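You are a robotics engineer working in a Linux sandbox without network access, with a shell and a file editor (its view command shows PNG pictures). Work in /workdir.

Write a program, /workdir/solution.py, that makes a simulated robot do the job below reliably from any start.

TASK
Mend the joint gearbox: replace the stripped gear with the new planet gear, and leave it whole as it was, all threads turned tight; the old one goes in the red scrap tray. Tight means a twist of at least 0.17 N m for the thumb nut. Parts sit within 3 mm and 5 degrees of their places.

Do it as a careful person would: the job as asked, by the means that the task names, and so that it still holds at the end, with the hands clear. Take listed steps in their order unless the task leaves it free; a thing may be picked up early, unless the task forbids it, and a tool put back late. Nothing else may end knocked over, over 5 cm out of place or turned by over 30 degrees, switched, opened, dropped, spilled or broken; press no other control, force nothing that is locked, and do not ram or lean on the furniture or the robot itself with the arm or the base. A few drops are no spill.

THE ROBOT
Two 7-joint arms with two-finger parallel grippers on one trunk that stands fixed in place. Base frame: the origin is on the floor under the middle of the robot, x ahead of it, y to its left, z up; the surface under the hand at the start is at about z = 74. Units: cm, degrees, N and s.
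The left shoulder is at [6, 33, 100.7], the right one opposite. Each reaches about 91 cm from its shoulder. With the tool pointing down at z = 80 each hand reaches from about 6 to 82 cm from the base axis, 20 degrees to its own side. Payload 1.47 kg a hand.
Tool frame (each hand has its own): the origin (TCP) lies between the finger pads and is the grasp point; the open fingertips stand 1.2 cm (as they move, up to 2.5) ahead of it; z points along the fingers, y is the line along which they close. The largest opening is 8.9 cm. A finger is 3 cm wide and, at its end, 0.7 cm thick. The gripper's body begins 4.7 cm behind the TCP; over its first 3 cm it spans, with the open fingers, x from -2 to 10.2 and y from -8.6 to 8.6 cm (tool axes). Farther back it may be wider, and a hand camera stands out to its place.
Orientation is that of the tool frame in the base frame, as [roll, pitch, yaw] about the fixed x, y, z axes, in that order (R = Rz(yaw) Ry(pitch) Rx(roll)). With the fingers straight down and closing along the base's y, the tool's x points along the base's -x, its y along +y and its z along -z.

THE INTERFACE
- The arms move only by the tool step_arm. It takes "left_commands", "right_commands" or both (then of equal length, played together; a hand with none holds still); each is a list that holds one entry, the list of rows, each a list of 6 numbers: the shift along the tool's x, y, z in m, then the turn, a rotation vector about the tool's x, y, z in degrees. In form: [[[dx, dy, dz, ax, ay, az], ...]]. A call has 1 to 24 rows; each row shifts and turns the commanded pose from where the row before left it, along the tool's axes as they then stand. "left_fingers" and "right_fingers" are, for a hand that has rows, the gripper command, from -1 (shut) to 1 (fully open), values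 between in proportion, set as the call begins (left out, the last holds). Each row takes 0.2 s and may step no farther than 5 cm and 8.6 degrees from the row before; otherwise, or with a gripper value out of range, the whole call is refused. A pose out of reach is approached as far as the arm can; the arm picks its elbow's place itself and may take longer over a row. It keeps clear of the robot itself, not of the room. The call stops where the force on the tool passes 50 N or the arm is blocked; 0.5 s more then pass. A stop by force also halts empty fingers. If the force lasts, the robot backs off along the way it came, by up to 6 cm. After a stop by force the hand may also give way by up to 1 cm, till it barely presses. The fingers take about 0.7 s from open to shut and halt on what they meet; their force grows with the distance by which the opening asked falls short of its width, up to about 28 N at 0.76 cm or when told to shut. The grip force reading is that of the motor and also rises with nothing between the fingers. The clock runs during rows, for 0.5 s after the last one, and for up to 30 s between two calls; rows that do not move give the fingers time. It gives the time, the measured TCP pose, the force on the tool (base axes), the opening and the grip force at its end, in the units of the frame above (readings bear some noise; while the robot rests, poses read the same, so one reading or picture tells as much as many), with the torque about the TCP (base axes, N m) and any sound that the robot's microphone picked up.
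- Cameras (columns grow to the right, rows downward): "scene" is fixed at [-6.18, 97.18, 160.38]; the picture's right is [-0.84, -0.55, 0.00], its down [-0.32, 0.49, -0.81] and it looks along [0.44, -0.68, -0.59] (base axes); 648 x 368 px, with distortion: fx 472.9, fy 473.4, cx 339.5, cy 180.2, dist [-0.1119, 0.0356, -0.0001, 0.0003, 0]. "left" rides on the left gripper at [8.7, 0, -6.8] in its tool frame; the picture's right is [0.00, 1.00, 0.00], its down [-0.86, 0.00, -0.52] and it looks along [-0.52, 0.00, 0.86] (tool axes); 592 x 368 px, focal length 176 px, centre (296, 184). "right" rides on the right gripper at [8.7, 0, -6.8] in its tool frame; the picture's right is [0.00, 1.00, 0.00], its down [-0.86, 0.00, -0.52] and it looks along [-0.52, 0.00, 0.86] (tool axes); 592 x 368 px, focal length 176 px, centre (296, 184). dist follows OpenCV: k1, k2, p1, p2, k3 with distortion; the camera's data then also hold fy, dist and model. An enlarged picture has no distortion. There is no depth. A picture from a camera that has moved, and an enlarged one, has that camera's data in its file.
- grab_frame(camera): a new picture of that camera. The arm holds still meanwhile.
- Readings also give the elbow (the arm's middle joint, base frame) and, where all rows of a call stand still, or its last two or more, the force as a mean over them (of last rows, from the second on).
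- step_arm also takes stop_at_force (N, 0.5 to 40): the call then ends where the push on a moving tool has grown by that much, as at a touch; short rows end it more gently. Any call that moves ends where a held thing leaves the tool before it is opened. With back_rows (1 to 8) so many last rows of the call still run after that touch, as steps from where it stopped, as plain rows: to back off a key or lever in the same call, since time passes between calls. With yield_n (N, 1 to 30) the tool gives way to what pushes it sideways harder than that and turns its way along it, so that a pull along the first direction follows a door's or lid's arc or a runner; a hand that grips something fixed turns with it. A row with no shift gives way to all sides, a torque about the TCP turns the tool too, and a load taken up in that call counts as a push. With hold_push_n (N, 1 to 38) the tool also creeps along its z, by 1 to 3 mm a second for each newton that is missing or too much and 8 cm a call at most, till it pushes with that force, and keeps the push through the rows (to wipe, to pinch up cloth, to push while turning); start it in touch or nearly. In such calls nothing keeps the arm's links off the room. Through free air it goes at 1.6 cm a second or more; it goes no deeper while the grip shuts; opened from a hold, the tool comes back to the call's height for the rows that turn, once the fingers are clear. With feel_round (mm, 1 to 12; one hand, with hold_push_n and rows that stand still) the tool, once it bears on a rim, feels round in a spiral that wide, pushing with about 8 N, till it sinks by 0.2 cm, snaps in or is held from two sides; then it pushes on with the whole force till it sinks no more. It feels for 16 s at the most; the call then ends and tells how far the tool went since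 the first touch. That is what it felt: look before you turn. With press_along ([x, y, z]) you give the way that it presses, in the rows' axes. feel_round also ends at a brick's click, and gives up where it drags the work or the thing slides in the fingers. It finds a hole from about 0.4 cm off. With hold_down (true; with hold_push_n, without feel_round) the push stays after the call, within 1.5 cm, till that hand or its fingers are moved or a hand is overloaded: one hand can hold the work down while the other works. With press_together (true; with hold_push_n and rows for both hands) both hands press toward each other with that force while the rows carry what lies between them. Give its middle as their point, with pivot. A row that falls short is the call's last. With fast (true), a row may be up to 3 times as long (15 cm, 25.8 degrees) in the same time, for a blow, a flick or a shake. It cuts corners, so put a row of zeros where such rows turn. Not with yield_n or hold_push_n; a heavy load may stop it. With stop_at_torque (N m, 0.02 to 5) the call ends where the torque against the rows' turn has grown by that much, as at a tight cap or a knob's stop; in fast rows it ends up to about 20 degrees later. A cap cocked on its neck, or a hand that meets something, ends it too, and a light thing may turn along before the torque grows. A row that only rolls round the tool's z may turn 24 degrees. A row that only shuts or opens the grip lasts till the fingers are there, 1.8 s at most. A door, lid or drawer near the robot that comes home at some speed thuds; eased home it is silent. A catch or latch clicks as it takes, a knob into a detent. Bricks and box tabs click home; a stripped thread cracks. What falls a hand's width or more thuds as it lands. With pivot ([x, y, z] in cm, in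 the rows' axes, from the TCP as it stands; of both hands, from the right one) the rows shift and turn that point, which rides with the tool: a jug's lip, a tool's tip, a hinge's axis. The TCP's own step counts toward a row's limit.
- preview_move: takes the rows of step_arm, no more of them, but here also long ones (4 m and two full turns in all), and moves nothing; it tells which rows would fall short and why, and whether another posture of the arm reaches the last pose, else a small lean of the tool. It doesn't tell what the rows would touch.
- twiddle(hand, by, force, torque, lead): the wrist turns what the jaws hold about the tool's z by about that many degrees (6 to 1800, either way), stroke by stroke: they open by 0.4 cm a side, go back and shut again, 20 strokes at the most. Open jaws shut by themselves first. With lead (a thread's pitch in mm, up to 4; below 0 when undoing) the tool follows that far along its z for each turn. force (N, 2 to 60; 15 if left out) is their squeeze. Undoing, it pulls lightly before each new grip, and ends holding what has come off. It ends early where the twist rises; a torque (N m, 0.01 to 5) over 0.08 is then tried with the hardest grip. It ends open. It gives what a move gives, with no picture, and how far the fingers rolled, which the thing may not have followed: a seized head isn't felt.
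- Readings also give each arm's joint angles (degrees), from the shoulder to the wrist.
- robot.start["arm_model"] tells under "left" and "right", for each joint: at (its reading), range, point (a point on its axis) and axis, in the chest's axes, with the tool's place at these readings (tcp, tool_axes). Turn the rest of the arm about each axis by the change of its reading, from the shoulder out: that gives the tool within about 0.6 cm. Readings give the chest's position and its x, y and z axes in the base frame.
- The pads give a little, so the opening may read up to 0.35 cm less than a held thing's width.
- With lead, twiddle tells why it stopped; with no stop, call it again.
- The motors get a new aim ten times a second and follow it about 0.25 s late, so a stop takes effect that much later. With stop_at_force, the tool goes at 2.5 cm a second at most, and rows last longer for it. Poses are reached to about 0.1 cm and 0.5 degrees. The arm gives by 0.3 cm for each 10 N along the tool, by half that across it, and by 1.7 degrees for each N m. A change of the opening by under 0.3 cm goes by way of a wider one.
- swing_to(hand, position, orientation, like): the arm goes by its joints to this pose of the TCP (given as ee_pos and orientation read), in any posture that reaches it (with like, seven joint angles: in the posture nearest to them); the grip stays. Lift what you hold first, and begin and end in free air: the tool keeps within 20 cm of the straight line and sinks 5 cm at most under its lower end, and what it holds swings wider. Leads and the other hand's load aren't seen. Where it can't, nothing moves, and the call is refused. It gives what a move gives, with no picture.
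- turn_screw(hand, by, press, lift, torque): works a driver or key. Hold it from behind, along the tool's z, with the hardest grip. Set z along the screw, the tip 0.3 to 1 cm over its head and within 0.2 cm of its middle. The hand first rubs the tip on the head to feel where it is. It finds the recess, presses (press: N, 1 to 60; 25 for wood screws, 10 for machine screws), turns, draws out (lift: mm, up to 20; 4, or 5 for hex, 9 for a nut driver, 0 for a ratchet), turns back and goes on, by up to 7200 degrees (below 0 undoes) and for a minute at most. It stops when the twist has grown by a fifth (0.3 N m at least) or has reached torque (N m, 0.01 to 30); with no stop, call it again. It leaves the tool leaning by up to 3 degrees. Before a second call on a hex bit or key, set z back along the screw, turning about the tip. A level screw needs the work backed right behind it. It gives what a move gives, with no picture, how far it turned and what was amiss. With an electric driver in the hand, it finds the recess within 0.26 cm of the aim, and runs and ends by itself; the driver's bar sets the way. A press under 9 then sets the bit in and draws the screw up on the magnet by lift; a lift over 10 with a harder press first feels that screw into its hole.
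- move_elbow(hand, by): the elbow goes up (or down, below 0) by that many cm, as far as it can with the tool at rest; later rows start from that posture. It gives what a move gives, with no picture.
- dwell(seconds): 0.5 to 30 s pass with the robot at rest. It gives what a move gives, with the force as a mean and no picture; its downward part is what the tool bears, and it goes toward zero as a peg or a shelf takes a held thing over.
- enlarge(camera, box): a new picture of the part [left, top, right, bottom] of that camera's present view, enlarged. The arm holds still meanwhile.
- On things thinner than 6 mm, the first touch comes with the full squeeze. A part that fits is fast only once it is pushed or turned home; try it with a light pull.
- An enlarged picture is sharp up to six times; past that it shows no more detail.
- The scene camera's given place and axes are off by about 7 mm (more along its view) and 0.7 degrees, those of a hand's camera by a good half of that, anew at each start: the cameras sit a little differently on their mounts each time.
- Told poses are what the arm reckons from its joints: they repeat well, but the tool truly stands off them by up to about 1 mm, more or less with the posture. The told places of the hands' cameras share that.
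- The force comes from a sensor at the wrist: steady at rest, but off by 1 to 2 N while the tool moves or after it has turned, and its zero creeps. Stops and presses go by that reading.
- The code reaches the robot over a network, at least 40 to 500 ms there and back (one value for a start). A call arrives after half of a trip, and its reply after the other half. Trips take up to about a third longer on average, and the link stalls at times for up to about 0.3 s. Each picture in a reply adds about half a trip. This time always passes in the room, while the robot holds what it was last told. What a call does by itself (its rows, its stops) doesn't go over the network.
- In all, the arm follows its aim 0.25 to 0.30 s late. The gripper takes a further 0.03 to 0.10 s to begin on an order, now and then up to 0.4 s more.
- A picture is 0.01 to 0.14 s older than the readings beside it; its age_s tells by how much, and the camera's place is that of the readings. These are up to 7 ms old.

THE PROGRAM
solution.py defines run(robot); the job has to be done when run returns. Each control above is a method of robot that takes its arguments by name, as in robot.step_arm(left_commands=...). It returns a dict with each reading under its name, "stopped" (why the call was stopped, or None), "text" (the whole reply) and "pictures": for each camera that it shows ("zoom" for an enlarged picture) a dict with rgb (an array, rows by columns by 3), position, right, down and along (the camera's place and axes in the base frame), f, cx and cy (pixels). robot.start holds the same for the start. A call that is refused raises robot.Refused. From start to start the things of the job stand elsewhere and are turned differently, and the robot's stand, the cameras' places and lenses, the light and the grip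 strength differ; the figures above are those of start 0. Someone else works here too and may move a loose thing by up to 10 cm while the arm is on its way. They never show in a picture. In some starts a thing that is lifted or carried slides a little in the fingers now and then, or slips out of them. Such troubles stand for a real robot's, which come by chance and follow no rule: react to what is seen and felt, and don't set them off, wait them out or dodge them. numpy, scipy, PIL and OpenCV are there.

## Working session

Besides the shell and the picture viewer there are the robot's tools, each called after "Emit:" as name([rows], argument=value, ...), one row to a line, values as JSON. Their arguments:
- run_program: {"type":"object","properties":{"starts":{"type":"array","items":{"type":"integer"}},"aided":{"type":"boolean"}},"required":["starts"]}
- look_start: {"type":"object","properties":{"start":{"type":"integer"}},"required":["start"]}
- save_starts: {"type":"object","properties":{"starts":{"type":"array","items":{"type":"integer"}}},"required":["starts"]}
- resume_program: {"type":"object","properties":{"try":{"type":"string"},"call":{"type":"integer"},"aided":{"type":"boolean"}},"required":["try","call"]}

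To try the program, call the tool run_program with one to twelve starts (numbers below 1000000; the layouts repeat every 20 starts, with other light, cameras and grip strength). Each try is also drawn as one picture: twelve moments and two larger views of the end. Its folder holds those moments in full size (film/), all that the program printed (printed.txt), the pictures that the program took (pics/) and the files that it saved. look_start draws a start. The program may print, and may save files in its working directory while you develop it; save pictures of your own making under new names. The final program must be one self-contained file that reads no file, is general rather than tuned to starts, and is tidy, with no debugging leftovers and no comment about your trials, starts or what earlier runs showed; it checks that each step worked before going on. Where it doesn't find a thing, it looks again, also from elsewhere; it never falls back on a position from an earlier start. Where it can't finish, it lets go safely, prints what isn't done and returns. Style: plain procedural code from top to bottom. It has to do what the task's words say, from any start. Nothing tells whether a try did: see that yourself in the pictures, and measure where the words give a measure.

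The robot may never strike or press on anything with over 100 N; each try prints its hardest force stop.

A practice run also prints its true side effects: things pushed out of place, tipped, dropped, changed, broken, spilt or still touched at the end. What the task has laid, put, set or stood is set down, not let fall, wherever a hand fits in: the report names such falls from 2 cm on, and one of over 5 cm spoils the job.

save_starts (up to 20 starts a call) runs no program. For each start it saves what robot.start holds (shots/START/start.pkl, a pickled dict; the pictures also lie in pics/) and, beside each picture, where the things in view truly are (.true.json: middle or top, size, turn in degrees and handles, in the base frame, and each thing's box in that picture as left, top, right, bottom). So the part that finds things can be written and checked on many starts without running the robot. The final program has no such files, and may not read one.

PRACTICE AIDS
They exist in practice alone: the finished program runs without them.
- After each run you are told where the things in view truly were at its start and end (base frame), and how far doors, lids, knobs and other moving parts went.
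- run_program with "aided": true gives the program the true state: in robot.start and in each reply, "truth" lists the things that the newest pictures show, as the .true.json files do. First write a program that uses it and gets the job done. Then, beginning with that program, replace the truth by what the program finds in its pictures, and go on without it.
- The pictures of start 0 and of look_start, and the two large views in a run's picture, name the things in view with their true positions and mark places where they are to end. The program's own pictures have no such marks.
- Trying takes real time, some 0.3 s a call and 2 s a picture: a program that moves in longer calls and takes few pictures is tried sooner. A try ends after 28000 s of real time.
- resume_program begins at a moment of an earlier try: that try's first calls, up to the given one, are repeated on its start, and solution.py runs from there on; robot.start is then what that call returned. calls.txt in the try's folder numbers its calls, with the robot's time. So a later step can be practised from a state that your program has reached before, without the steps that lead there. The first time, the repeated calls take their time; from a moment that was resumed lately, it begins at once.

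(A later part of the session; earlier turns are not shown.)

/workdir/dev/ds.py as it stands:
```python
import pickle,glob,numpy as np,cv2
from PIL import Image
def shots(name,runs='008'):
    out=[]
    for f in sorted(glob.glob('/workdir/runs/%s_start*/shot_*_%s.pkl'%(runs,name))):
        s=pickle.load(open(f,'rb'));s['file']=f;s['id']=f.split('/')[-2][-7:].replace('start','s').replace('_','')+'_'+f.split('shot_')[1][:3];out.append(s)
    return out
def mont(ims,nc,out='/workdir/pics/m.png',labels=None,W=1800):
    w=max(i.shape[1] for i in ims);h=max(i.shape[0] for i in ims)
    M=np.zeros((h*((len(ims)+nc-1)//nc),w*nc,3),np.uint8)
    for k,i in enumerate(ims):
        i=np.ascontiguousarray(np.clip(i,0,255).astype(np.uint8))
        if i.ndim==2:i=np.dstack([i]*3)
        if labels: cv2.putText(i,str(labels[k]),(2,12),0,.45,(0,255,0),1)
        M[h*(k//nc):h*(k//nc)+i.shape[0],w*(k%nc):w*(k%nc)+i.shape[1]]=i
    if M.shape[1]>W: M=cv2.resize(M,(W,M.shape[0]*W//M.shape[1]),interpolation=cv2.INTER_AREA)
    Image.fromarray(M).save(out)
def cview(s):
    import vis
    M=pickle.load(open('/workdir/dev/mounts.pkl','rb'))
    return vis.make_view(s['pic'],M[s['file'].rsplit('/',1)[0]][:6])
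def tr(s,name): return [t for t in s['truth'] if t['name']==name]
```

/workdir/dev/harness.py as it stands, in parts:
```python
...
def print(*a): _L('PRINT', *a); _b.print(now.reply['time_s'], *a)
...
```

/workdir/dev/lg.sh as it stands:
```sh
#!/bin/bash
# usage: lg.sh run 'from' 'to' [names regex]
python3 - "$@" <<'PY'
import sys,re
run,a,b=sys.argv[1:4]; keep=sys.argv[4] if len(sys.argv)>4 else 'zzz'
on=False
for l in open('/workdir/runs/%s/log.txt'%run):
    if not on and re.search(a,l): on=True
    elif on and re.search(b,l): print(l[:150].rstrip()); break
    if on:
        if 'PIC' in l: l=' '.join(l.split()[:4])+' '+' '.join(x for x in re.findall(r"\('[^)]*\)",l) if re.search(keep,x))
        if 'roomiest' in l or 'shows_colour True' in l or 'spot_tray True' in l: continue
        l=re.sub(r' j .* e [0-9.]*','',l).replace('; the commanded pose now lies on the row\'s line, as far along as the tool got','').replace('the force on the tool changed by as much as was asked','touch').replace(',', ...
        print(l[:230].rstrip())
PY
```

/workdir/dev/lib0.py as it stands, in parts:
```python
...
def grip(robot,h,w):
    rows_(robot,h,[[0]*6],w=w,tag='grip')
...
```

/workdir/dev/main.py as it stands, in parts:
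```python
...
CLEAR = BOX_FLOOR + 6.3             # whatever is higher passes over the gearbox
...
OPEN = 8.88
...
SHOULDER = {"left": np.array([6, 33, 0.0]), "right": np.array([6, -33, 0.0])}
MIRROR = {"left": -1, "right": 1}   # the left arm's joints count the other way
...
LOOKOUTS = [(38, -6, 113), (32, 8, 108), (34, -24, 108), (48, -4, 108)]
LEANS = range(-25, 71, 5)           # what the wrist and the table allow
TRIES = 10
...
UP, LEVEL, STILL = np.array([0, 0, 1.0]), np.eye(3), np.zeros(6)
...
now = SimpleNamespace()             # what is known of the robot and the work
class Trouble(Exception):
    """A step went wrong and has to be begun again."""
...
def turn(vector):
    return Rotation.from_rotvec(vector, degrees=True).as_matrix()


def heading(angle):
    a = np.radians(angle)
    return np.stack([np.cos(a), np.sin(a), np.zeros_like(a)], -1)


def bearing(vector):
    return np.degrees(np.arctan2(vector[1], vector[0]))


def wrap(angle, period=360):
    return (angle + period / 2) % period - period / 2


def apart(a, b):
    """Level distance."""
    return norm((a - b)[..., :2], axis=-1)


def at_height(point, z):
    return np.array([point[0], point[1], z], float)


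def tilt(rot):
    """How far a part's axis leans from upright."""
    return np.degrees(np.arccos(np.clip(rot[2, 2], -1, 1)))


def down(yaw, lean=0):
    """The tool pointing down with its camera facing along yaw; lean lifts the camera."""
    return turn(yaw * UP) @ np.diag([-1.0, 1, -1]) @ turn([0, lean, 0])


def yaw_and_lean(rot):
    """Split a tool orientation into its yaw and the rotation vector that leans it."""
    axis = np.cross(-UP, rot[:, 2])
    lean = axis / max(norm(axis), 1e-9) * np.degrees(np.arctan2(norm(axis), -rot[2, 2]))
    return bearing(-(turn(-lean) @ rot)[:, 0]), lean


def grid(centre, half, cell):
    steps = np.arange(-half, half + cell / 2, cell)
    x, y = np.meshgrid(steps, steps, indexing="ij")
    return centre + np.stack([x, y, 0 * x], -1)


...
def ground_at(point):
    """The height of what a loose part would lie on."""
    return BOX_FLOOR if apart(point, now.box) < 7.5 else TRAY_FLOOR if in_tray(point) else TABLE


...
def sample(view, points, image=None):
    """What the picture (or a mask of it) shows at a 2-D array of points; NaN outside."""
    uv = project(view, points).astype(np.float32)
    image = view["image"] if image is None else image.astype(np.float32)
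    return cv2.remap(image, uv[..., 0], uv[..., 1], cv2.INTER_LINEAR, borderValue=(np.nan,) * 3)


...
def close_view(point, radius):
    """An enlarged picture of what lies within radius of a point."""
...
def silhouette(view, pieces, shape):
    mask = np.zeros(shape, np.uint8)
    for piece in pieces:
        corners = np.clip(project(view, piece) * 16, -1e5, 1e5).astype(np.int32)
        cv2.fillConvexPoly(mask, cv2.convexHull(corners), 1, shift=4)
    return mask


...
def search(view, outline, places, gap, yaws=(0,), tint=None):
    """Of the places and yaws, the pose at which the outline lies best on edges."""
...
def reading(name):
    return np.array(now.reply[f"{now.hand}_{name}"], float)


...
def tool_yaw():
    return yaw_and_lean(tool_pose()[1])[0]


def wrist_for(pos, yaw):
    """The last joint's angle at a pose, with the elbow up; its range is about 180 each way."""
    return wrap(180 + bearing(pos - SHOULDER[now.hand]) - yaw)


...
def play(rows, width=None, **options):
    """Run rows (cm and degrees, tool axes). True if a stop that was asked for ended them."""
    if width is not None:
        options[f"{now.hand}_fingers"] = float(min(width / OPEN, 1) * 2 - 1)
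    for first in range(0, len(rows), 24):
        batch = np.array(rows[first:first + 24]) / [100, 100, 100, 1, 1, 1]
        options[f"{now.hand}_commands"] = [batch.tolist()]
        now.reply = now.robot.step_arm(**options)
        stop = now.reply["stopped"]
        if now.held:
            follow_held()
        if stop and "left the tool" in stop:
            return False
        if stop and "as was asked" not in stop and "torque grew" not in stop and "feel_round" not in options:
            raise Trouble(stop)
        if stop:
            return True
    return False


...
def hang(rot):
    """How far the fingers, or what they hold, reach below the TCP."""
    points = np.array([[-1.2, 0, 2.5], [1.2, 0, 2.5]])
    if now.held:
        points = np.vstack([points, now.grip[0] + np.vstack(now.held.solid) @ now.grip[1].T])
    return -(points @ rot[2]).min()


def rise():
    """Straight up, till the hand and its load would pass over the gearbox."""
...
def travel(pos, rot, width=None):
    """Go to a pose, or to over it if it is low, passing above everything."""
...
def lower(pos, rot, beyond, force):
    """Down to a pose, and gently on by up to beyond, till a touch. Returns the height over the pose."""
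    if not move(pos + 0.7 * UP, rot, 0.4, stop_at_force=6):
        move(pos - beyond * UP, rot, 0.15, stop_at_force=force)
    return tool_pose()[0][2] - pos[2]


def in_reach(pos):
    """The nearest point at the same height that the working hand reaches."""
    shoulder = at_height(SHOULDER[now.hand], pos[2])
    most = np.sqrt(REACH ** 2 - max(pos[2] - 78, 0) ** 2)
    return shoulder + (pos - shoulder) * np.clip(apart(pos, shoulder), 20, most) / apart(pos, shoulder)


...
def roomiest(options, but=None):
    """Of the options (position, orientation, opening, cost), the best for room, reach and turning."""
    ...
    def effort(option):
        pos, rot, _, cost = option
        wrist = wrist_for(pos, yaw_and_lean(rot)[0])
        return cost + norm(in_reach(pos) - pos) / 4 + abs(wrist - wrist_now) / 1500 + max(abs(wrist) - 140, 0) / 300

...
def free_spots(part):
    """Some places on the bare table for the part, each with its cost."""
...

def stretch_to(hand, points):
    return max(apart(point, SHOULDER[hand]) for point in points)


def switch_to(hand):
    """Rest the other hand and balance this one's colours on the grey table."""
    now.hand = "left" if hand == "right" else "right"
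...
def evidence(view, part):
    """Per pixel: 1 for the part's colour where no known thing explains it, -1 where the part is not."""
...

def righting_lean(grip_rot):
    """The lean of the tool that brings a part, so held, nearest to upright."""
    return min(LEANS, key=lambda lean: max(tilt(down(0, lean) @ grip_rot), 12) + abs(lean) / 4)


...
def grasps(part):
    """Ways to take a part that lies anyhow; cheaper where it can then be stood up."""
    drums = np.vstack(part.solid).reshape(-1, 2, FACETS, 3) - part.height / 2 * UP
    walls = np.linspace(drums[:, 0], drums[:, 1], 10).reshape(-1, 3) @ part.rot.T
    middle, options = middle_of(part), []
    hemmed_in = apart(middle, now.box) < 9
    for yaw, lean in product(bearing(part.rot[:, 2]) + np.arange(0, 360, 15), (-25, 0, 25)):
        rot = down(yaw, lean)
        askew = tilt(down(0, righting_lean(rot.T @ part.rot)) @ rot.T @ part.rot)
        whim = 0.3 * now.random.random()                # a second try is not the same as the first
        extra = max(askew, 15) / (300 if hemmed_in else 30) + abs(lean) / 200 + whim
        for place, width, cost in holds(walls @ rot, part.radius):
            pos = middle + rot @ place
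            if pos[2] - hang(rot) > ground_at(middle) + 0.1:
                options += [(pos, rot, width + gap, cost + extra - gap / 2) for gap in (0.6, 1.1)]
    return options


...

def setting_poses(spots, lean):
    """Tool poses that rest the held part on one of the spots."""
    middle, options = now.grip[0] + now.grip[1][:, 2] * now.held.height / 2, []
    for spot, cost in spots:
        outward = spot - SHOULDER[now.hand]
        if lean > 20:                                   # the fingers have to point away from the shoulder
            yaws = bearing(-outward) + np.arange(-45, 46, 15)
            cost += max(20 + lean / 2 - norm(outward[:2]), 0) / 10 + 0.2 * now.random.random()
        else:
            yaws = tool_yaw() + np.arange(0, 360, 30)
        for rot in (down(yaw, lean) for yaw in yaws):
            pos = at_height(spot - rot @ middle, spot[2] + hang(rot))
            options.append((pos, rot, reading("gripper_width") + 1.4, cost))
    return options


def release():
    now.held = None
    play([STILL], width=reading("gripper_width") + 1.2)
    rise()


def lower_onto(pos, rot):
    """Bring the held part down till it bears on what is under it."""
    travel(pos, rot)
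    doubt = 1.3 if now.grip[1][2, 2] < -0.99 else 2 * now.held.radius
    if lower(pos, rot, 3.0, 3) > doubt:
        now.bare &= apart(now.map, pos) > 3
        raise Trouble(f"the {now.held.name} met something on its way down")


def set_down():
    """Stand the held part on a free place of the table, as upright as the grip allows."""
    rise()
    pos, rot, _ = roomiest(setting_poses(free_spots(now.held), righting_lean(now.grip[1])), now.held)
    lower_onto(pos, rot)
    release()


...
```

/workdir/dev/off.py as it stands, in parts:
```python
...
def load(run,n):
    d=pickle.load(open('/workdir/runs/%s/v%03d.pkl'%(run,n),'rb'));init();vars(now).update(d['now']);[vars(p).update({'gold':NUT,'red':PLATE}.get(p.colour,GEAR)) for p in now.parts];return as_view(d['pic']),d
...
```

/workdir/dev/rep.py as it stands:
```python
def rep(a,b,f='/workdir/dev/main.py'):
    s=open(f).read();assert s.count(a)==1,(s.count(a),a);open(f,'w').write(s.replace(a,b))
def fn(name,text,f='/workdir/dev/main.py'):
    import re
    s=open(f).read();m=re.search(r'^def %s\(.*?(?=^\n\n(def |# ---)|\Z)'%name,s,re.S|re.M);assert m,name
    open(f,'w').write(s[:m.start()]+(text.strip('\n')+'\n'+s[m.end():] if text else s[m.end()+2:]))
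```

```bash
cd /workdir && python3 - <<'E'
import re
for s in (61,62,63):
    on=False
    for l in open('runs/013_start%d/log.txt'%s):
        if 'twid' in l: print(l.split(' e ')[-1][7:260].strip())
        if l.startswith('TIGHTEND'): on=False; print()
        elif l.startswith('TIGHT'): on=True; print(s,end=': ')
        elif on and 'PIC' in l: print('yaw',re.search(r"\('thumb', \[[^]]*\], (\S+),",l).group(1),end=' ')
        elif on and l.startswith('  M'): print(int(100*float(re.search(r'Mz (\S+)',l).group(1))),end=' ')
E
dev/lg.sh 013_start41 'PRINT.*does not get' 'PRINT.*does not get' | tail -12; grep -E "^  M" runs/013_start41/log.txt | awk '$3>855 && $3<870' | sed 's/,//g; s/ F .* j / j /' | cut -c1-260;  python3 dev/rec.py 013_start48 plane 60 1220
```

```text
61: yaw -81.0 -3 -4 -4 -2 0 1 -2 -2 -2 1 1 1 -1 1 2 3 3 2 7 6 9 10 5 7 11 yaw -98.0 
fingers rolled: 87.0 strokes: 3 stopped: the twist at the wrist rose to the torque asked for
61: yaw -119.0 -12 -10 -8 -8 -6 0 2 3 5 5 5 4 6 7 9 10 12 13 11 14 10 13 19 24 9 yaw -123.0 
62: yaw -107.0 -3 -4 -4 -2 -2 -1 2 0 2 2 3 2 4 4 5 4 4 5 5 6 6 7 10 9 12 yaw -130.0 
fingers rolled: 122.0 strokes: 3 stopped: the twist at the wrist rose to the torque asked for
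62: yaw -162.0 -1 -4 -5 -8 -4 -2 3 4 7 6 9 7 9 9 8 14 15 17 13 10 10 7 11 18 8 yaw -165.0 
63: yaw -62.0 -3 -2 -4 -1 1 -1 -2 -3 -3 0 1 1 3 3 4 3 5 6 6 6 7 9 12 11 10 yaw -86.0 
ingers rolled: 87.0 strokes: 3 stopped: it turns too hard, or the strokes slip, at about 0.25 N m
ingers rolled: 1.0 strokes: 2 stopped: the twist at the wrist rose to the torque asked for
63: yaw -147.0 -7 -9 -9 -4 -4 -6 0 2 6 5 4 5 5 6 7 8 12 13 17 12 14 11 9 9 15 yaw -147.0 
>>> lies_near first thumb nut [19.12 16.83 75. ] t 853.1 call 335
 M 336 854.8 r step [18.66 19.22 87.46] [180.0 0.1 -139.6] F [0.2 0.8 0.4] Mz 0.0 w 8.88 right hand out of reach approached as far as the arm can: row 1 (row 1: the arm would meet the other arm; short by 1.0 cm and 2.0 degrees)
 M 337 855.9 r step [18.63 19.19 87.48] [-180.0 0.1 -139.5] F [0.1 0.6 0.3] Mz -0.01 w 8.88 right hand out of reach approached as far as the arm can: row 1 (row 1: the arm would meet the other arm; short by 3.9 cm and 8.0 degrees)
 M 338 857.1 r step [18.63 19.2 87.48] [-180.0 0.1 -139.5] F [0.3 0.7 0.5] Mz -0.01 w 8.88 right hand out of reach approached as far as the arm can: row 1 (row 1: the arm would meet the other arm; short by 3.9 cm and 8.0 degrees)
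 M 339 858.2 r step [18.6 19.2 87.8] [-180.0 0.1 -139.5] F [0.3 0.9 0.6] Mz -0.01 w 8.88 right hand out of reach approached as far as the arm can: row 1 (row 1: the arm would meet the other arm; short by 3.3 cm and 0.0 degrees)
 M 340 859.3 r step [18.59 19.19 87.78] [-180.0 0.1 -139.5] F [0.1 0.7 0.6] Mz -0.01 w 8.88 right hand out of reach approached as far as the arm can: row 1 (row 1: the arm would meet the other arm; short by 3.6 cm and 0.0 degrees)
 M 341 860.4 r step [18.59 19.2 87.78] [-180.0 0.1 -139.5] F [0.4 0.9 0.4] Mz -0.01 w 8.88 right hand out of reach approached as far as the arm can: row 1 (row 1: the arm would meet the other arm; short by 3.6 cm and 0.0 degrees)
 M 342 863.0 r swin [37.99 -5.96 113.04] [180.0 -0.1 179.9] F [0.2 0.3 0.4] Mz 0.01 w 8.88
 M 343 866.7 r step [21.61 19.13 94.08] [179.9 0.2 -160.4] F [0.3 0.8 0.3] Mz 0.0 w 8.88 right hand out of reach approached as far as the arm can: row 10 (row 10: the arm would meet the other arm; short by 2.9 cm and 2.0 degrees)
 M 344 867.8 r step [21.5 19.22 94.07] [179.9 0.2 -160.4] F [0.1 0.6 0.4] Mz 0.0 w 8.88 right hand out of reach approached as far as the arm can: row 1 (row 1: the arm would meet the other arm; short by 3.4 cm and 2.0 degrees)
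 M 345 869.0 r step [21.5 19.21 94.06] [179.9 0.2 -160.4] F [0.2 0.9 0.5] Mz 0.0 w 8.88 right hand out of reach approached as far as the arm can: row 1 (row 1: the arm would meet the other arm; short by 3.5 cm and 2.0 degrees)
PRINT Trying to recover: the arm does not get to its pose.
  M 337 855.9 r step [18.63 19.19 87.48] [-180.0 0.1 -139.5] j 41 23 39 -132 e 126.08 right hand out of reach approached as far as the arm can: row 1 (row 1: the arm would meet the other arm; short by 3.9 cm and 8.0 degrees)
  M 338 857.1 r step [18.63 19.2 87.48] [-180.0 0.1 -139.5] j 41 23 39 -132 e 126.08 right hand out of reach approached as far as the arm can: row 1 (row 1: the arm would meet the other arm; short by 3.9 cm and 8.0 degrees)
  M 339 858.2 r step [18.6 19.2 87.8] [-180.0 0.1 -139.5] j 41 23 39 -132 e 126.2 right hand out of reach approached as far as the arm can: row 1 (row 1: the arm would meet the other arm; short by 3.3 cm and 0.0 degrees)
  M 340 859.3 r step [18.59 19.19 87.78] [-180.0 0.1 -139.5] j 41 23 39 -132 e 126.2 right hand out of reach approached as far as the arm can: row 1 (row 1: the arm would meet the other arm; short by 3.6 cm and 0.0 degrees)
  M 341 860.4 r step [18.59 19.2 87.78] [-180.0 0.1 -139.5] j 41 23 39 -132 e 126.2 right hand out of reach approached as far as the arm can: row 1 (row 1: the arm would meet the other arm; short by 3.6 cm and 0.0 degrees)
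  M 342 863.0 r swin [37.99 -5.96 113.04] [180.0 -0.1 179.9] j 19 -11 18 -143 e 130.41
  M 343 866.7 r step [21.61 19.13 94.08] [179.9 0.2 -160.4] j 41 19 37 -118 e 127.1 right hand out of reach approached as far as the arm can: row 10 (row 10: the arm would meet the other arm; short by 2.9 cm and 2.0 degrees)
  M 344 867.8 r step [21.5 19.22 94.07] [179.9 0.2 -160.4] j 41 19 37 -117 e 127.1 right hand out of reach approached as far as the arm can: row 1 (row 1: the arm would meet the other arm; short by 3.4 cm and 2.0 degrees)
  M 345 869.0 r step [21.5 19.21 94.06] [179.9 0.2 -160.4] j 41 19 37 -117 e 127.1 right hand out of reach approached as far as the arm can: row 1 (row 1: the arm would meet the other arm; short by 3.5 cm and 2.0 degrees)
; set(0.18) 40.6 -0.1 78.31 lean 50 yaw -136 w 2.16
 86 DROP new gear odd
112 p21 lies 39.3 -1.1 75.5 t170 | true 39.4 -1.1 75.3 t180; pick 39.2 -1.2 78.07 lean -25 yaw 27 w 4.96; set(0.19) 46.0 8.0 76.60 lean 70 yaw -165 w 4.96
202 p28 lies 52.7 9.8 75.5 t170 | true 52.8 9.8 75.3 t180; pick 52.1 10.1 76.97 lean -25 yaw -23 w 4.92; set(0.14) 43.3 12.4 77.16 lean 70 yaw -176 w 4.92
265 p35 lies 48.1 13.1 75.5 t168 | true 48.2 13.2 75.3 t180; pick 47.4 13.1 77.37 lean -25 yaw 4 w 4.96; set(0.16) 42.6 12.7 77.23 lean 70 yaw -174 w 4.96
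326 p42 lies 48.4 13.3 75.5 t169 | true 48.6 13.3 75.3 t180; pick 47.5 13.3 77.42 lean -25 yaw 0 w 4.96; set(0.17) 42.9 12.2 77.45 lean 70 yaw -175 w 4.96
388 p49 lies 49.2 12.7 75.5 t169 | true 49.3 12.7 75.3 t180; pick 48.4 12.8 76.94 lean -25 yaw -6 w 4.92; set(0.16) 43.6 12.4 77.35 lean 70 yaw -176 w 4.92
451 p56 lies 47.8 13.0 75.5 t170 | true 48.0 13.1 75.3 t180; pick 47.2 13.3 76.98 lean -25 yaw -18 w 4.92; set(0.18) 42.9 12.9 77.27 lean 70 yaw -175 w 4.92
515 p63 lies 47.8 12.8 75.5 t170 | true 48.0 12.8 75.3 t180; pick 47.3 13.3 76.92 lean -25 yaw -43 w 4.92; set(0.15) 43.1 12.9 77.26 lean 70 yaw -174 w 4.92
579 p70 lies 48.9 13.6 75.5 t168 | true 49.1 13.6 75.3 t180; pick 48.4 13.8 77.01 lean -25 yaw -16 w 4.92; set(0.18) 43.6 12.4 77.14 lean 70 yaw -175 w 4.92
687 p86 lies 49.5 13.5 75.4 t172 | true 49.5 13.5 75.3 t180; pick 49.0 12.8 76.90 lean -25 yaw 49 w 4.96; set(0.13) 56.6 8.9 77.33 lean 70 yaw 123 w 4.96
758 p96 lies 66.5 2.2 76.0 t112 | true 59.7 4.3 75.3 t180
 808  the arm does not get to its pose.
845 p107 lies 66.4 2.2 76.1 t112 | true 59.7 4.3 75.3 t180
 886  the fingers did not close on the new gear.
916 p115 lies 59.6 4.3 75.5 t168 | true 59.7 4.3 75.3 t180; pick 56.6 4.5 77.70 lean -25 yaw -4 w 4.36; set(0.17) 51.1 4.8 79.53 lean 70 yaw 100 w 4.36
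1009 p122 lies 51.2 -0.1 75.4 t171 | true 51.2 -0.1 75.3 t180; pick 50.7 0.8 77.42 lean -25 yaw -54 w 4.92
 1051  the arm does not get to its pose.
 1060  the arm does not get to its pose.
 1069  the arm does not get to its pose.
 1082  the arm does not get to its pose.
 1094  the arm does not get to its pose.
 1103  the arm does not get to its pose.
 1112  the arm does not get to its pose.; set(0.12) 51.2 3.2 77.43 lean 66 yaw 147 w 4.92
1157 p130 lies 52.8 1.6 76.3 t89 | true 52.6 1.6 76.5 t90; pick 51.1 2.4 79.20 lean 0 yaw 160 w 4.8; set(0.45) 58.0 11.8 76.43 lean 70 yaw 141 w 4.44
1207 p131 stan 60.2 10.6 75.3 t0 | true 60.1 10.5 75.3 t0; pick 60.2 10.5 77.97 lean 0 yaw 81 w 2.2
 1216 PRINT recovered new gear
```

```bash
cd /workdir && grep -E "^  M" runs/013_start55/log.txt | awk '($3>440 && $3<470) || ($3>690 && $3<707)' | sed 's/,//g; s/ F .* j / j /; s/hand out of reach approached as far as the arm can//' | cut -c1-230; grep -E "^  M" runs/013_start48/log.txt | awk '$3>1035 && $3<1052' | sed 's/,//g; s/ F .* j / j /; s/hand out of reach approached as far as the arm can//' | cut -c1-230; echo; for r in 013_start41 013_start43 013_start48 013_start55 012_start55 012_start41; do grep -E "^  M|lower" runs/$r/log.txt | grep -B1 "lower" | grep -E "  M.* -(49|50|69|70|6[0-9])\.[0-9], " | sed 's/,//g; s/ F .* j / j /' | cut -c1-100 | awk '{print $4,$6,$7,$10,$11,"j",$13,$14,$15,$16,"e",$18}' | head -7; echo; done;  python3 dev/rec.py 013_start50 keepe 560 1380; python3 -c "
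import pickle
s=pickle.load(open('shots/0/start.pkl','rb'))
m=s['arm_model']['right']
print([ (j['range']) for j in m['joints']] if 'joints' in m else m.keys())"
```

```text
  M 194 440.7 l step [35.71 -7.73 77.48] [179.9 0.0 140.3] j 37 25 17 -157 e 125.2
  M 195 445.9 l step [35.64 -7.75 88.06] [179.9 0.0 140.3] j 34 13 21 -161 e 128.2
  M 196 452.7 l step [38.01 -2.12 87.35] [-143.6 -48.8 -106.2] j -25 30 64 -59 e 124.82
  M 197 454.6 l step [38.47 -0.88 87.26] [179.9 -70.1 -61.6] j -30 54 61 -51 e 116.01
  M 198 460.0 l step [38.56 -1.02 77.78] [-180.0 -70.1 -61.7] j -21 72 45 -59 e 106.0
  M 199 461.1 l step [38.57 -1.0 77.33] [-180.0 -70.1 -61.7] j -22 74 45 -60 e 105.3
  M 200 462.9 l step [38.5 -1.02 77.08] [-179.8 -70.2 -62.0] j -21 74 44 -60 e 105.0 the left forearm leant on something up to 57 N hardest press of base trunk or arm so far: 56 N stops so far: 1 stopped in row 6 (left hand): the 
  M 201 467.9 l step [38.54 -1.15 87.28] [-179.7 -70.2 -62.1] j -29 54 61 -51 e 115.8 the left forearm leant on something up to 16 N hardest press of base trunk or arm so far: 56 N stops so far: 1
  M 305 690.2 r step [35.51 4.08 87.55] [-180.0 25.0 -177.4] j 24 2 33 -94 e 129.89 hardest press of base trunk or arm so far: 56 N stops so far: 4
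  M 306 695.9 r step [39.27 9.9 86.57] [179.9 -70.1 52.6] j -17 27 66 152 e 125.79 hardest press of base trunk or arm so far: 56 N stops so far: 4
  M 307 696.8 r step [39.26 9.9 86.56] [179.6 -70.0 52.9] j -17 27 66 152 e 125.79 hardest press of base trunk or arm so far: 56 N stops so far: 4
  M 308 699.5 r step [39.2 9.95 83.08] [180.0 -69.6 52.1] j -37 86 73 91 e 101.09 right : row 10 (row 10: joint 5 at its end (1 is at the shoulder); short by 0.4 cm and 0.0 degrees) hardest press of base trunk or arm so far: 56 N 
  M 309 700.5 r step [39.22 9.99 82.77] [-180.0 -69.6 52.2] j -37 86 73 91 e 100.9 hardest press of base trunk or arm so far: 56 N stops so far: 4
  M 310 704.7 r step [39.22 10.15 78.81] [180.0 -65.8 51.6] j -29 74 68 105 e 106.71 hardest press of base trunk or arm so far: 56 N stops so far: 4
  M 311 705.6 r step [39.23 10.14 78.79] [-179.9 -65.8 51.5] j -28 72 67 108 e 107.71 right : row 1 (row 1: joint 5 at its end (1 is at the shoulder); short by 0.4 cm and 1.0 degrees) hardest press of base trunk or arm so far: 56 
  M 432 1039.2 l step [50.57 0.83 88.02] [-179.9 25.1 126.0] j 50 10 -15 135 e 128.61
  M 433 1044.8 l step [49.82 3.38 87.86] [153.1 -63.3 -4.9] j 95 12 -60 -153 e 128.82
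  M 434 1046.1 l step [49.78 3.61 87.91] [-179.6 -69.9 -34.3] j 110 22 -73 -155 e 127.31
  M 435 1049.0 l step [49.78 3.58 83.97] [-179.9 -69.9 -34.0] j 126 85 -74 -91 e 101.89 left : row 11 (row 11: the arm would meet the robot's body; short by 0.4 cm and 0.0 degrees)
  M 436 1049.9 l step [49.78 3.54 83.84] [-179.8 -69.9 -34.1] j 127 86 -74 -90 e 101.3 left : row 1 (row 1: the arm would meet the robot's body; short by 0.3 cm and 0.0 degrees)
  M 437 1050.8 l step [49.79 3.56 83.84] [-179.8 -69.9 -34.1] j 126 86 -74 -90 e 101.3 left : row 1 (row 1: the arm would meet the robot's body; short by 0.4 cm and 0.0 degrees)
  M 438 1051.7 l step [49.79 3.56 83.84] [-179.8 -69.9 -34.1] j 126 86 -74 -90 e 101.3 left : row 1 (row 1: the arm would meet the robot's body; short by 0.4 cm and 0.0 degrees)

r [55.12 -2.49 -49.9 78.5] j -13 40 40 -135 e 120.4
r [29.79 11.38 -69.6 16.7] j 101 34 -18 166 e 122.19
r [32.85 12.46 -69.7 12.5] j 105 39 -27 164 e 120.5
r [31.22 17.41 -70.2 17.2] j 75 38 8 157 e 120.39

r [35.82 4.9 -50.3 35.7] j 54 18 1 166 e 127.0
r [32.78 12.66 -69.8 13.2] j 57 38 23 157 e 120.99
r [27.73 16.19 -69.9 34.7] j 67 33 13 163 e 122.59
r [28.08 17.33 -70.0 19.1] j 97 38 -12 161 e 120.61
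r [29.09 17.85 -69.8 19.3] j 74 38 10 157 e 120.48
r [31.68 13.63 -70.1 45.0] j 60 29 9 170 e 123.8
r [32.19 13.71 -69.7 45.1] j 72 29 -3 175 e 123.7

r [40.58 -0.12 -50.1 43.5] j 76 37 -35 24 e 121.61
r [46.01 7.98 -70.2 14.5] j 20 43 39 150 e 119.2
r [43.34 12.39 -70.0 3.7] j 81 41 -15 157 e 119.59
r [42.57 12.74 -70.1 5.5] j 74 39 -6 156 e 120.09
r [42.87 12.22 -70.1 4.6] j 75 39 -7 156 e 120.18
r [43.62 12.42 -69.9 3.6] j 76 40 -10 156 e 119.91
r [42.89 12.9 -69.9 4.6] j 78 40 -10 156 e 119.91

l [38.57 -2.94 -49.8 -32.1] j 63 19 -12 170 e 126.8
l [34.65 -6.93 -69.9 -54.6] j -8 92 56 -74 e 96.89
l [35.09 -7.74 -69.9 -39.3] j 63 26 0 176 e 124.69
r [32.13 4.54 -70.2 7.8] j -20 -91 124 73 e 97.21

l [38.56 1.78 -50.1 -22.8] j 69 15 -19 170 e 127.58
l [34.87 -3.22 -50.1 -30.4] j 28 17 27 155 e 127.29
r [33.44 6.67 -50.1 -6.3] j -46 -50 118 113 e 117.52
r [43.89 -8.73 -50.1 74.7] j -24 23 45 -158 e 126.29
l [39.51 2.18 -50.0 -64.1] j 23 15 14 -168 e 127.59
r [33.47 2.87 -49.7 -9.5] j 40 23 31 148 e 126.0
r [32.58 9.26 -50.2 -4.6] j 43 32 34 146 e 123.29

r [52.56 -6.47 -50.2 91.2] j -11 35 29 -136 e 122.1
r [56.1 -5.71 -50.1 70.7] j -33 53 61 -133 e 116.41
r [55.06 -3.24 -50.0 92.5] j -9 40 31 -130 e 120.2
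r [55.2 -3.2 -50.1 93.0] j -2 38 22 -132 e 120.69
r [52.55 -6.61 -49.9 90.2] j -8 34 25 -136 e 122.5
r [52.57 -5.74 -50.1 91.6] j -26 43 47 -126 e 119.81
r [52.56 -5.33 -49.8 91.8] j -17 38 37 -131 e 121.1


561 p34 stan 60.2 -30.0 75.0 t0 | true 61.2 -29.6 74.9 t0; pick 60.2 -30.0 77.34 lean 0 yaw 179 w 1.59
 585 DROP keeper plate box
613 p42 lies 49.1 -23.1 75.8 t10 | true 50.1 -23.0 76.0 t10
 645 rs met something on their way to the keeper plate.
686 p51 lies 49.1 -23.1 75.8 t10 | true 50.1 -23.0 76.0 t10; pick 46.7 -19.7 77.70 lean 0 yaw 146 w 2.29
 723  the keeper plate slipped out of the fingers.
767 p60 lies 49.9 -21.9 75.6 t13 | true 50.8 -21.4 75.4 t12
 792 rs met something on their way to the keeper plate.
835 p69 lies 49.9 -21.9 75.6 t12 | true 50.8 -21.4 75.4 t12; pick 46.7 -19.7 77.69 lean 0 yaw 145 w 2.33; set(-1.04) 42.3 -31.1 76.64 lean 0 yaw 115 w 2.33
890 p71 stan 43.9 -34.5 75.0 t0 | true 45.0 -34.6 74.9 t0; pick 43.9 -34.5 77.42 lean 0 yaw 115 w 1.59
 902 PRINT recovered keeper plate
913 p73 stan 43.9 -34.5 75.0 t0 | true 45.0 -34.6 74.9 t0; pick 43.9 -34.5 77.33 lean 0 yaw 115 w 1.59
 937 DROP keeper plate box
966 p82 lies 39.2 -9.0 80.4 t3 | true 40.2 -9.0 80.4 t0; pick 39.2 -9.0 82.73 lean 0 yaw 5 w 1.59; set(-0.33) 47.5 -33.0 77.23 lean 0 yaw -55 w 1.59
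1010 p84 stan 47.5 -33.0 75.0 t0 | true 48.0 -33.9 74.9 t0; pick 47.4 -33.0 77.41 lean 0 yaw -55 w 1.59
 1022 PRINT recovered keeper plate
1032 p86 stan 47.4 -33.0 75.0 t0 | true 47.9 -33.9 74.9 t0; pick 47.5 -32.9 77.30 lean 0 yaw -55 w 1.59
 1056 DROP keeper plate box
1087 p95 lies 36.1 -15.9 80.2 t170 | true 36.3 -16.7 81.7 t13; pick 38.5 -20.7 82.53 lean -25 yaw 113 w 2.29; set(-0.22) 36.7 8.0 82.74 lean 70 yaw -173 w 2.29
1159 p102 lies 34.5 7.8 75.0 t176 | true 33.6 7.7 74.9 t180; pick 29.3 7.5 76.94 lean -25 yaw 2 w 2.29; set(-0.11) 37.6 6.8 82.32 lean 70 yaw -144 w 2.26
1230 p109 lies 41.4 10.3 76.3 t17 | true 42.6 10.9 75.4 t163
 1249  the fingers did not close on the keeper plate.
1290 p118 lies 40.0 9.0 76.1 t3 | true 40.7 9.6 74.9 t180; pick 38.9 9.9 78.40 lean 1 yaw -113 w 3.33; set(5.03) 28.6 7.3 82.47 lean 0 yaw -83 w 0.59
 1338  the keeper plate met something on its way down.; set(5.03) 38.6 -33.6 82.47 lean 0 yaw -143 w 0.59
 1352  the keeper plate met something on its way down.; set(5.04) 50.0 -33.1 82.48 lean 0 yaw -143 w 0.59
 1362  the keeper plate met something on its way down.; set(5.04) 56.1 -38.3 82.48 lean 0 yaw -83 w 0.59
 1373  the keeper plate met something on its way down.
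 1376 here is no room on the table for the keeper plate.
 1376 here is no room on the table for the keeper plate.
 1376 here is no room on the table for the keeper plate.
 1376 here is no room on the table for the keeper plate.
 1376 here is no room on the table for the keeper plate.
 1376 here is no room on the table for the keeper plate.
 1376 here is no room on the table for the keeper plate.
 1376 here is no room on the table for the keeper plate.
 1376 here is no room on the table for the keeper plate.
 1376 here is no room on the table for the keeper plate.
 1376 here is no room on the table for the keeper plate.
 1376 here is no room on the table for the keeper plate.
 1376 here is no room on the table for the keeper plate.
 1376 here is no room on the table for the keeper plate.
 1376 here is no room on the table for the keeper plate.
 1376  recover
dict_keys(['at', 'range', 'point', 'axis', 'slides', 'tcp', 'tool_axes'])
```

```bash
cd /workdir/dev && python3 - <<'E'
from rep import *
rep("LEANS = range(-25, 71, 5) ","LEANS = range(-35, 56, 5) ")
rep('''        wrist = wrist_for(pos, yaw_and_lean(rot)[0])
        return cost +''','''        wrist, outward = wrist_for(pos, yaw_and_lean(rot)[0]), pos - SHOULDER[now.hand]
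        if tilt(-rot) > 37:                             # such fingers have to point away from the shoulder
            cost += max(abs(wrap(bearing(rot[:, 2]) - bearing(outward))) - 45, 45 - norm(outward[:2]), 0) / 10
        return cost +''')
rep("np.arange(0, 360, 15), (-25, 0, 25)):","np.arange(0, 360, 15), (-35, -20, 0, 25, 55)):")
fn('setting_poses','''
def setting_poses(spots, lean):
    """Tool poses that rest the held part on one of the spots."""
    middle, width = now.grip[0] + now.grip[1][:, 2] * now.held.height / 2, reading("gripper_width") + 1.4
    return [(at_height(spot - rot @ middle, spot[2] + hang(rot)), rot, width, cost)
            for spot, cost in spots for rot in (down(tool_yaw() + by, lean) for by in range(0, 360, 20))]
''')
fn('lower_onto','')
fn('set_down','''
def set_down(leans=LEANS):
    """Stand the held part on a free place of the table, as upright as the grip allows."""
    rise()
    pos, rot, _ = roomiest(setting_poses(free_spots(now.held), righting_lean(now.grip[1], leans)), now.held)
    travel(pos, rot)
    lower(pos, rot, 3.0, 3)
    release()
''')
rep("def righting_lean(grip_rot):","def righting_lean(grip_rot, leans=LEANS):")
rep("return min(LEANS, key","return min(leans, key")
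rep('''    if now.held:
        set_down()
    else:''','''    if now.held:
        set_down(leans=[0])
    else:''')
rep('''    lower_onto(pos, rot)
    release()
    now.scrapped''','''    travel(pos, rot)
    if lower(pos, rot, 1.5, 3) > 1.3:
        raise Trouble(f"the {gear.name} met something on its way into the tray")
    release()
    now.scrapped''')
fn('stretch_to','''
def stretch_to(hand, points):
    """How far the arm has to reach; next to the other shoulder counts as far."""
    other = SHOULDER[hand] * [1, -1, 1]
    return max(max(apart(point, SHOULDER[hand]), 96 - apart(point, other)) for point in points)
''')
fn('lies_near','''
def fit_silhouettes(part, seen, place):
    """The pose whose silhouettes cover most evidence in the views, and the mean evidence within them."""
    points, waist = np.vstack(part.solid), part.solid[0][:, 2].mean()
    alone = apart(place, now.box) > 11 + part.radius and apart(place, now.tray) > 8 + part.radius

    def origin(middle, rot):
        pos, least = middle - waist * rot[:, 2], ground_at(middle) - (points @ rot[2]).min()
        return at_height(pos, least if alone else max(pos[2], least))

    def overlap(middle, rot):
        pos = origin(middle, rot)
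        masks = [silhouette(view, [pos + piece[::2] @ rot.T for piece in part.solid], w.shape) for view, w in seen]
        areas = [cv2.countNonZero(mask) for mask in masks]
        return sum(cv2.mean(w, mask)[0] * area for (_, w), mask, area in zip(seen, masks, areas)), sum(areas)

    def climb(middle, rot, largest, steps):
        score = overlap(middle, rot)
        for size in np.geomspace(largest, largest / 8, steps):
            trial = middle + now.random.normal(0, 0.3 * size, 3), turn(now.random.normal(0, 15 * size, 3)) @ rot
            result = overlap(*trial)
            if result > score:
                score, (middle, rot) = result, trial
        return score, middle, rot

    space = np.vstack([grid(place + z * UP, part.radius + 2, 0.25) for z in np.arange(-3, 4, 0.25)])
    votes = sum(np.nan_to_num(sample(view, space, cv2.GaussianBlur(w, (0, 0), 10)), nan=-1) for view, w in seen)
    middle = space[votes > votes.max() - 0.3].mean(0)
    starts = [turn(spin * UP) @ turn([0, lean, 0]) for lean in range(0, 181, 45) for spin in range(0, 360, 72)]
    rough = sorted((climb(middle, rot, 1.5, 150) for rot in starts), key=lambda result: result[0])
    fine = [climb(middle, rot @ turn([flip, 0, 0]), 0.5, 400) for _, middle, rot in rough[-4:] for flip in (0, 180)]
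    (score, area), middle, rot = max(fine, key=lambda result: result[0])
    if alone and part is not now.plate and tilt(rot) > 155:       # it can only stand right on its head
        rot = turn([180, 0, 0])
    return origin(middle, rot), rot, score / max(area, 1)


def lies_near(part, place):
    """Look from four sides; note the part's pose, however it lies, if its silhouettes are there."""
    yaw, seen = bearing(place - SHOULDER[now.hand]) - 50 * MIRROR[now.hand], []
    for ahead, aside in ((2, 10), (5, 0), (2, -10), (-4, 0)):
        pos = place + ahead * heading(yaw) + aside * heading(yaw + 90)
        with suppress(FellShort):
            travel(in_reach(at_height(pos, max(place[2] + 11, CLEAR + 4))), down(yaw), OPEN)
        view = close_view(place, 1.5 * part.radius + 3)
        weights = cv2.resize(evidence(view, part), None, fx=0.5, fy=0.5, interpolation=cv2.INTER_AREA)
        seen.append(({**view, "f": view["f"] / 2, "centre": view["centre"] / 2 - 0.25}, weights))
    pos, rot, agreement = fit_silhouettes(part, seen, place)
    there = agreement > (0.25 if apart(place, now.box) < 12 else 0.55)
    if there:
        part.pos, part.rot = pos, rot
    return there
''')
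E
cat > t3.py <<'E'
from off import *
import re,sys,time
from multiprocessing import Pool
num=lambda s:[float(x) for x in re.findall(r'-?\d+\.?\d*',s)]
jobs=[]
for r in sorted(glob.glob('/workdir/runs/01[1-3]_start*')):
    seen=set()
    for l in open(r+'/log.txt'):
        if 'PIC' in l: pic=int(l.split()[1])
        m=re.match(r'>+ lies_near (.*) \[(.*)\]',l)
        if m: name,place=m.group(1),num(m.group(2))
        if re.match(r'<+ lies_near True',l):
            k=(name,round(place[0]/3),round(place[1]/3))
            if k not in seen and (name=='keeper plate' or place[2]>76 or len(seen)<2): jobs.append((r.split('/')[-1],pic,name,place))
            seen.add(k)
def do(j):
    cv2.setNumThreads(1)
    r,pic,name,place=j; S=[]
    for p in range(pic-3,pic+1):
        view,d=load(r,p); part=[q for q in now.parts if q.name==name][0]
        w=cv2.resize(evidence(view, part), None, fx=0.5, fy=0.5, interpolation=cv2.INTER_AREA)
        S.append(({**view, "f": view["f"] / 2, "centre": view["centre"] / 2 - 0.25}, w))
    t0=time.time(); pos,rot,a=fit_silhouettes(part,S,np.array(place))
    m=pos+rot[:,2]*part.height/2
    t=min([t for t in d['truth'] if t['name']=={'k':'keeper plate','n':'planet gear'}.get(name[0],'thumb nut')],key=lambda t:apart(np.array(t['centre']),m))
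    return '%s p%d %s z%.1f e%.2f dz%.1f t%d/%d a%.2f %s'%(r[1:3]+r[-3:],pic,name[:3],t['centre'][2],apart(m,np.array(t['centre'])),m[2]-t['centre'][2],tilt(rot),t['tilt'],a,'BAD' if abs(tilt(rot)-t['tilt'])>20 else '')
if __name__=='__main__':
    with Pool(4) as P: R=P.map(do,jobs)
    print(len(R)); print('\n'.join(r for r in R if 'BAD' in r or 'kee' in r or 'new' in r))
E
nproc; time OMP_NUM_THREADS=1 python3 t3.py
```

```text
2
84
11t44 p106 fir z79.4 e0.21 dz0.1 t81/60 a0.59 BAD
11t44 p130 fir z79.4 e0.18 dz0.1 t85/60 a0.56 BAD
11t45 p248 fir z79.2 e0.08 dz0.6 t167/0 a0.78 BAD
11t45 p284 fir z79.2 e0.08 dz0.6 t172/0 a0.76 BAD
11t50 p49 fir z79.4 e0.25 dz0.7 t162/17 a0.74 BAD
11t57 p75 new z79.6 e0.45 dz0.2 t9/0 a0.61 
11t57 p89 kee z80.4 e0.97 dz-0.1 t3/0 a0.77 
11t57 p105 new z80.8 e0.31 dz-0.1 t20/0 a0.62 BAD
11t58 p76 new z80.8 e0.15 dz-0.1 t41/37 a0.51 
11t58 p87 kee z81.5 e0.76 dz-0.0 t22/21 a0.82 
11t58 p103 new z80.7 e0.06 dz0.0 t89/90 a0.74 
12t47 p22 new z75.3 e0.24 dz0.0 t180/180 a0.81 
12t47 p29 new z75.7 e0.21 dz-0.0 t133/132 a0.91 
12t48 p21 new z75.3 e0.16 dz0.1 t172/180 a0.78 
12t48 p28 new z75.3 e0.03 dz0.0 t180/180 a0.76 
12t48 p161 new z80.8 e0.10 dz-0.1 t39/36 a0.46 
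12t48 p173 new z80.1 e0.20 dz0.0 t132/130 a0.73 
12t50 p106 kee z81.7 e0.92 dz-0.0 t24/23 a0.78 
12t50 p118 kee z83.0 e1.02 dz-0.2 t16/15 a0.77 
12t50 p131 kee z81.2 e0.97 dz-0.1 t24/25 a0.74 
12t53 p93 kee z76.0 e0.88 dz-0.2 t9/11 a0.80 
12t53 p107 kee z80.4 e0.82 dz-0.2 t3/0 a0.75 
12t53 p120 kee z80.8 e0.94 dz-0.1 t9/12 a0.78 
12t53 p141 new z80.0 e0.06 dz0.1 t123/132 a0.51 
13t48 p21 new z75.3 e0.08 dz0.2 t171/180 a0.78 
13t48 p28 new z75.3 e0.04 dz0.0 t180/180 a0.79 
13t50 p42 kee z76.0 e0.99 dz-0.2 t10/10 a0.79 
13t50 p60 kee z75.4 e1.01 dz0.2 t11/12 a0.72 
13t50 p82 kee z80.4 e0.98 dz-0.1 t2/0 a0.78 
13t50 p95 kee z81.7 e0.98 dz-0.2 t8/13 a0.77 
13t50 p102 kee z74.9 e0.93 dz0.1 t176/180 a0.78 
13t50 p109 kee z75.4 e1.33 dz0.9 t16/163 a0.81 BAD
13t50 p118 kee z74.9 e0.98 dz1.2 t3/180 a0.82 BAD
13t53 p47 kee z81.7 e1.12 dz-0.3 t26/27 a0.74 
13t53 p58 kee z75.6 e1.02 dz0.1 t9/9 a0.73 
13t53 p74 kee z80.4 e0.93 dz-0.0 t3/0 a0.77 
13t53 p81 kee z76.5 e1.03 dz0.7 t90/90 a0.61 
real	2m29.845s
user	4m52.739s
sys	0m3.268s
```

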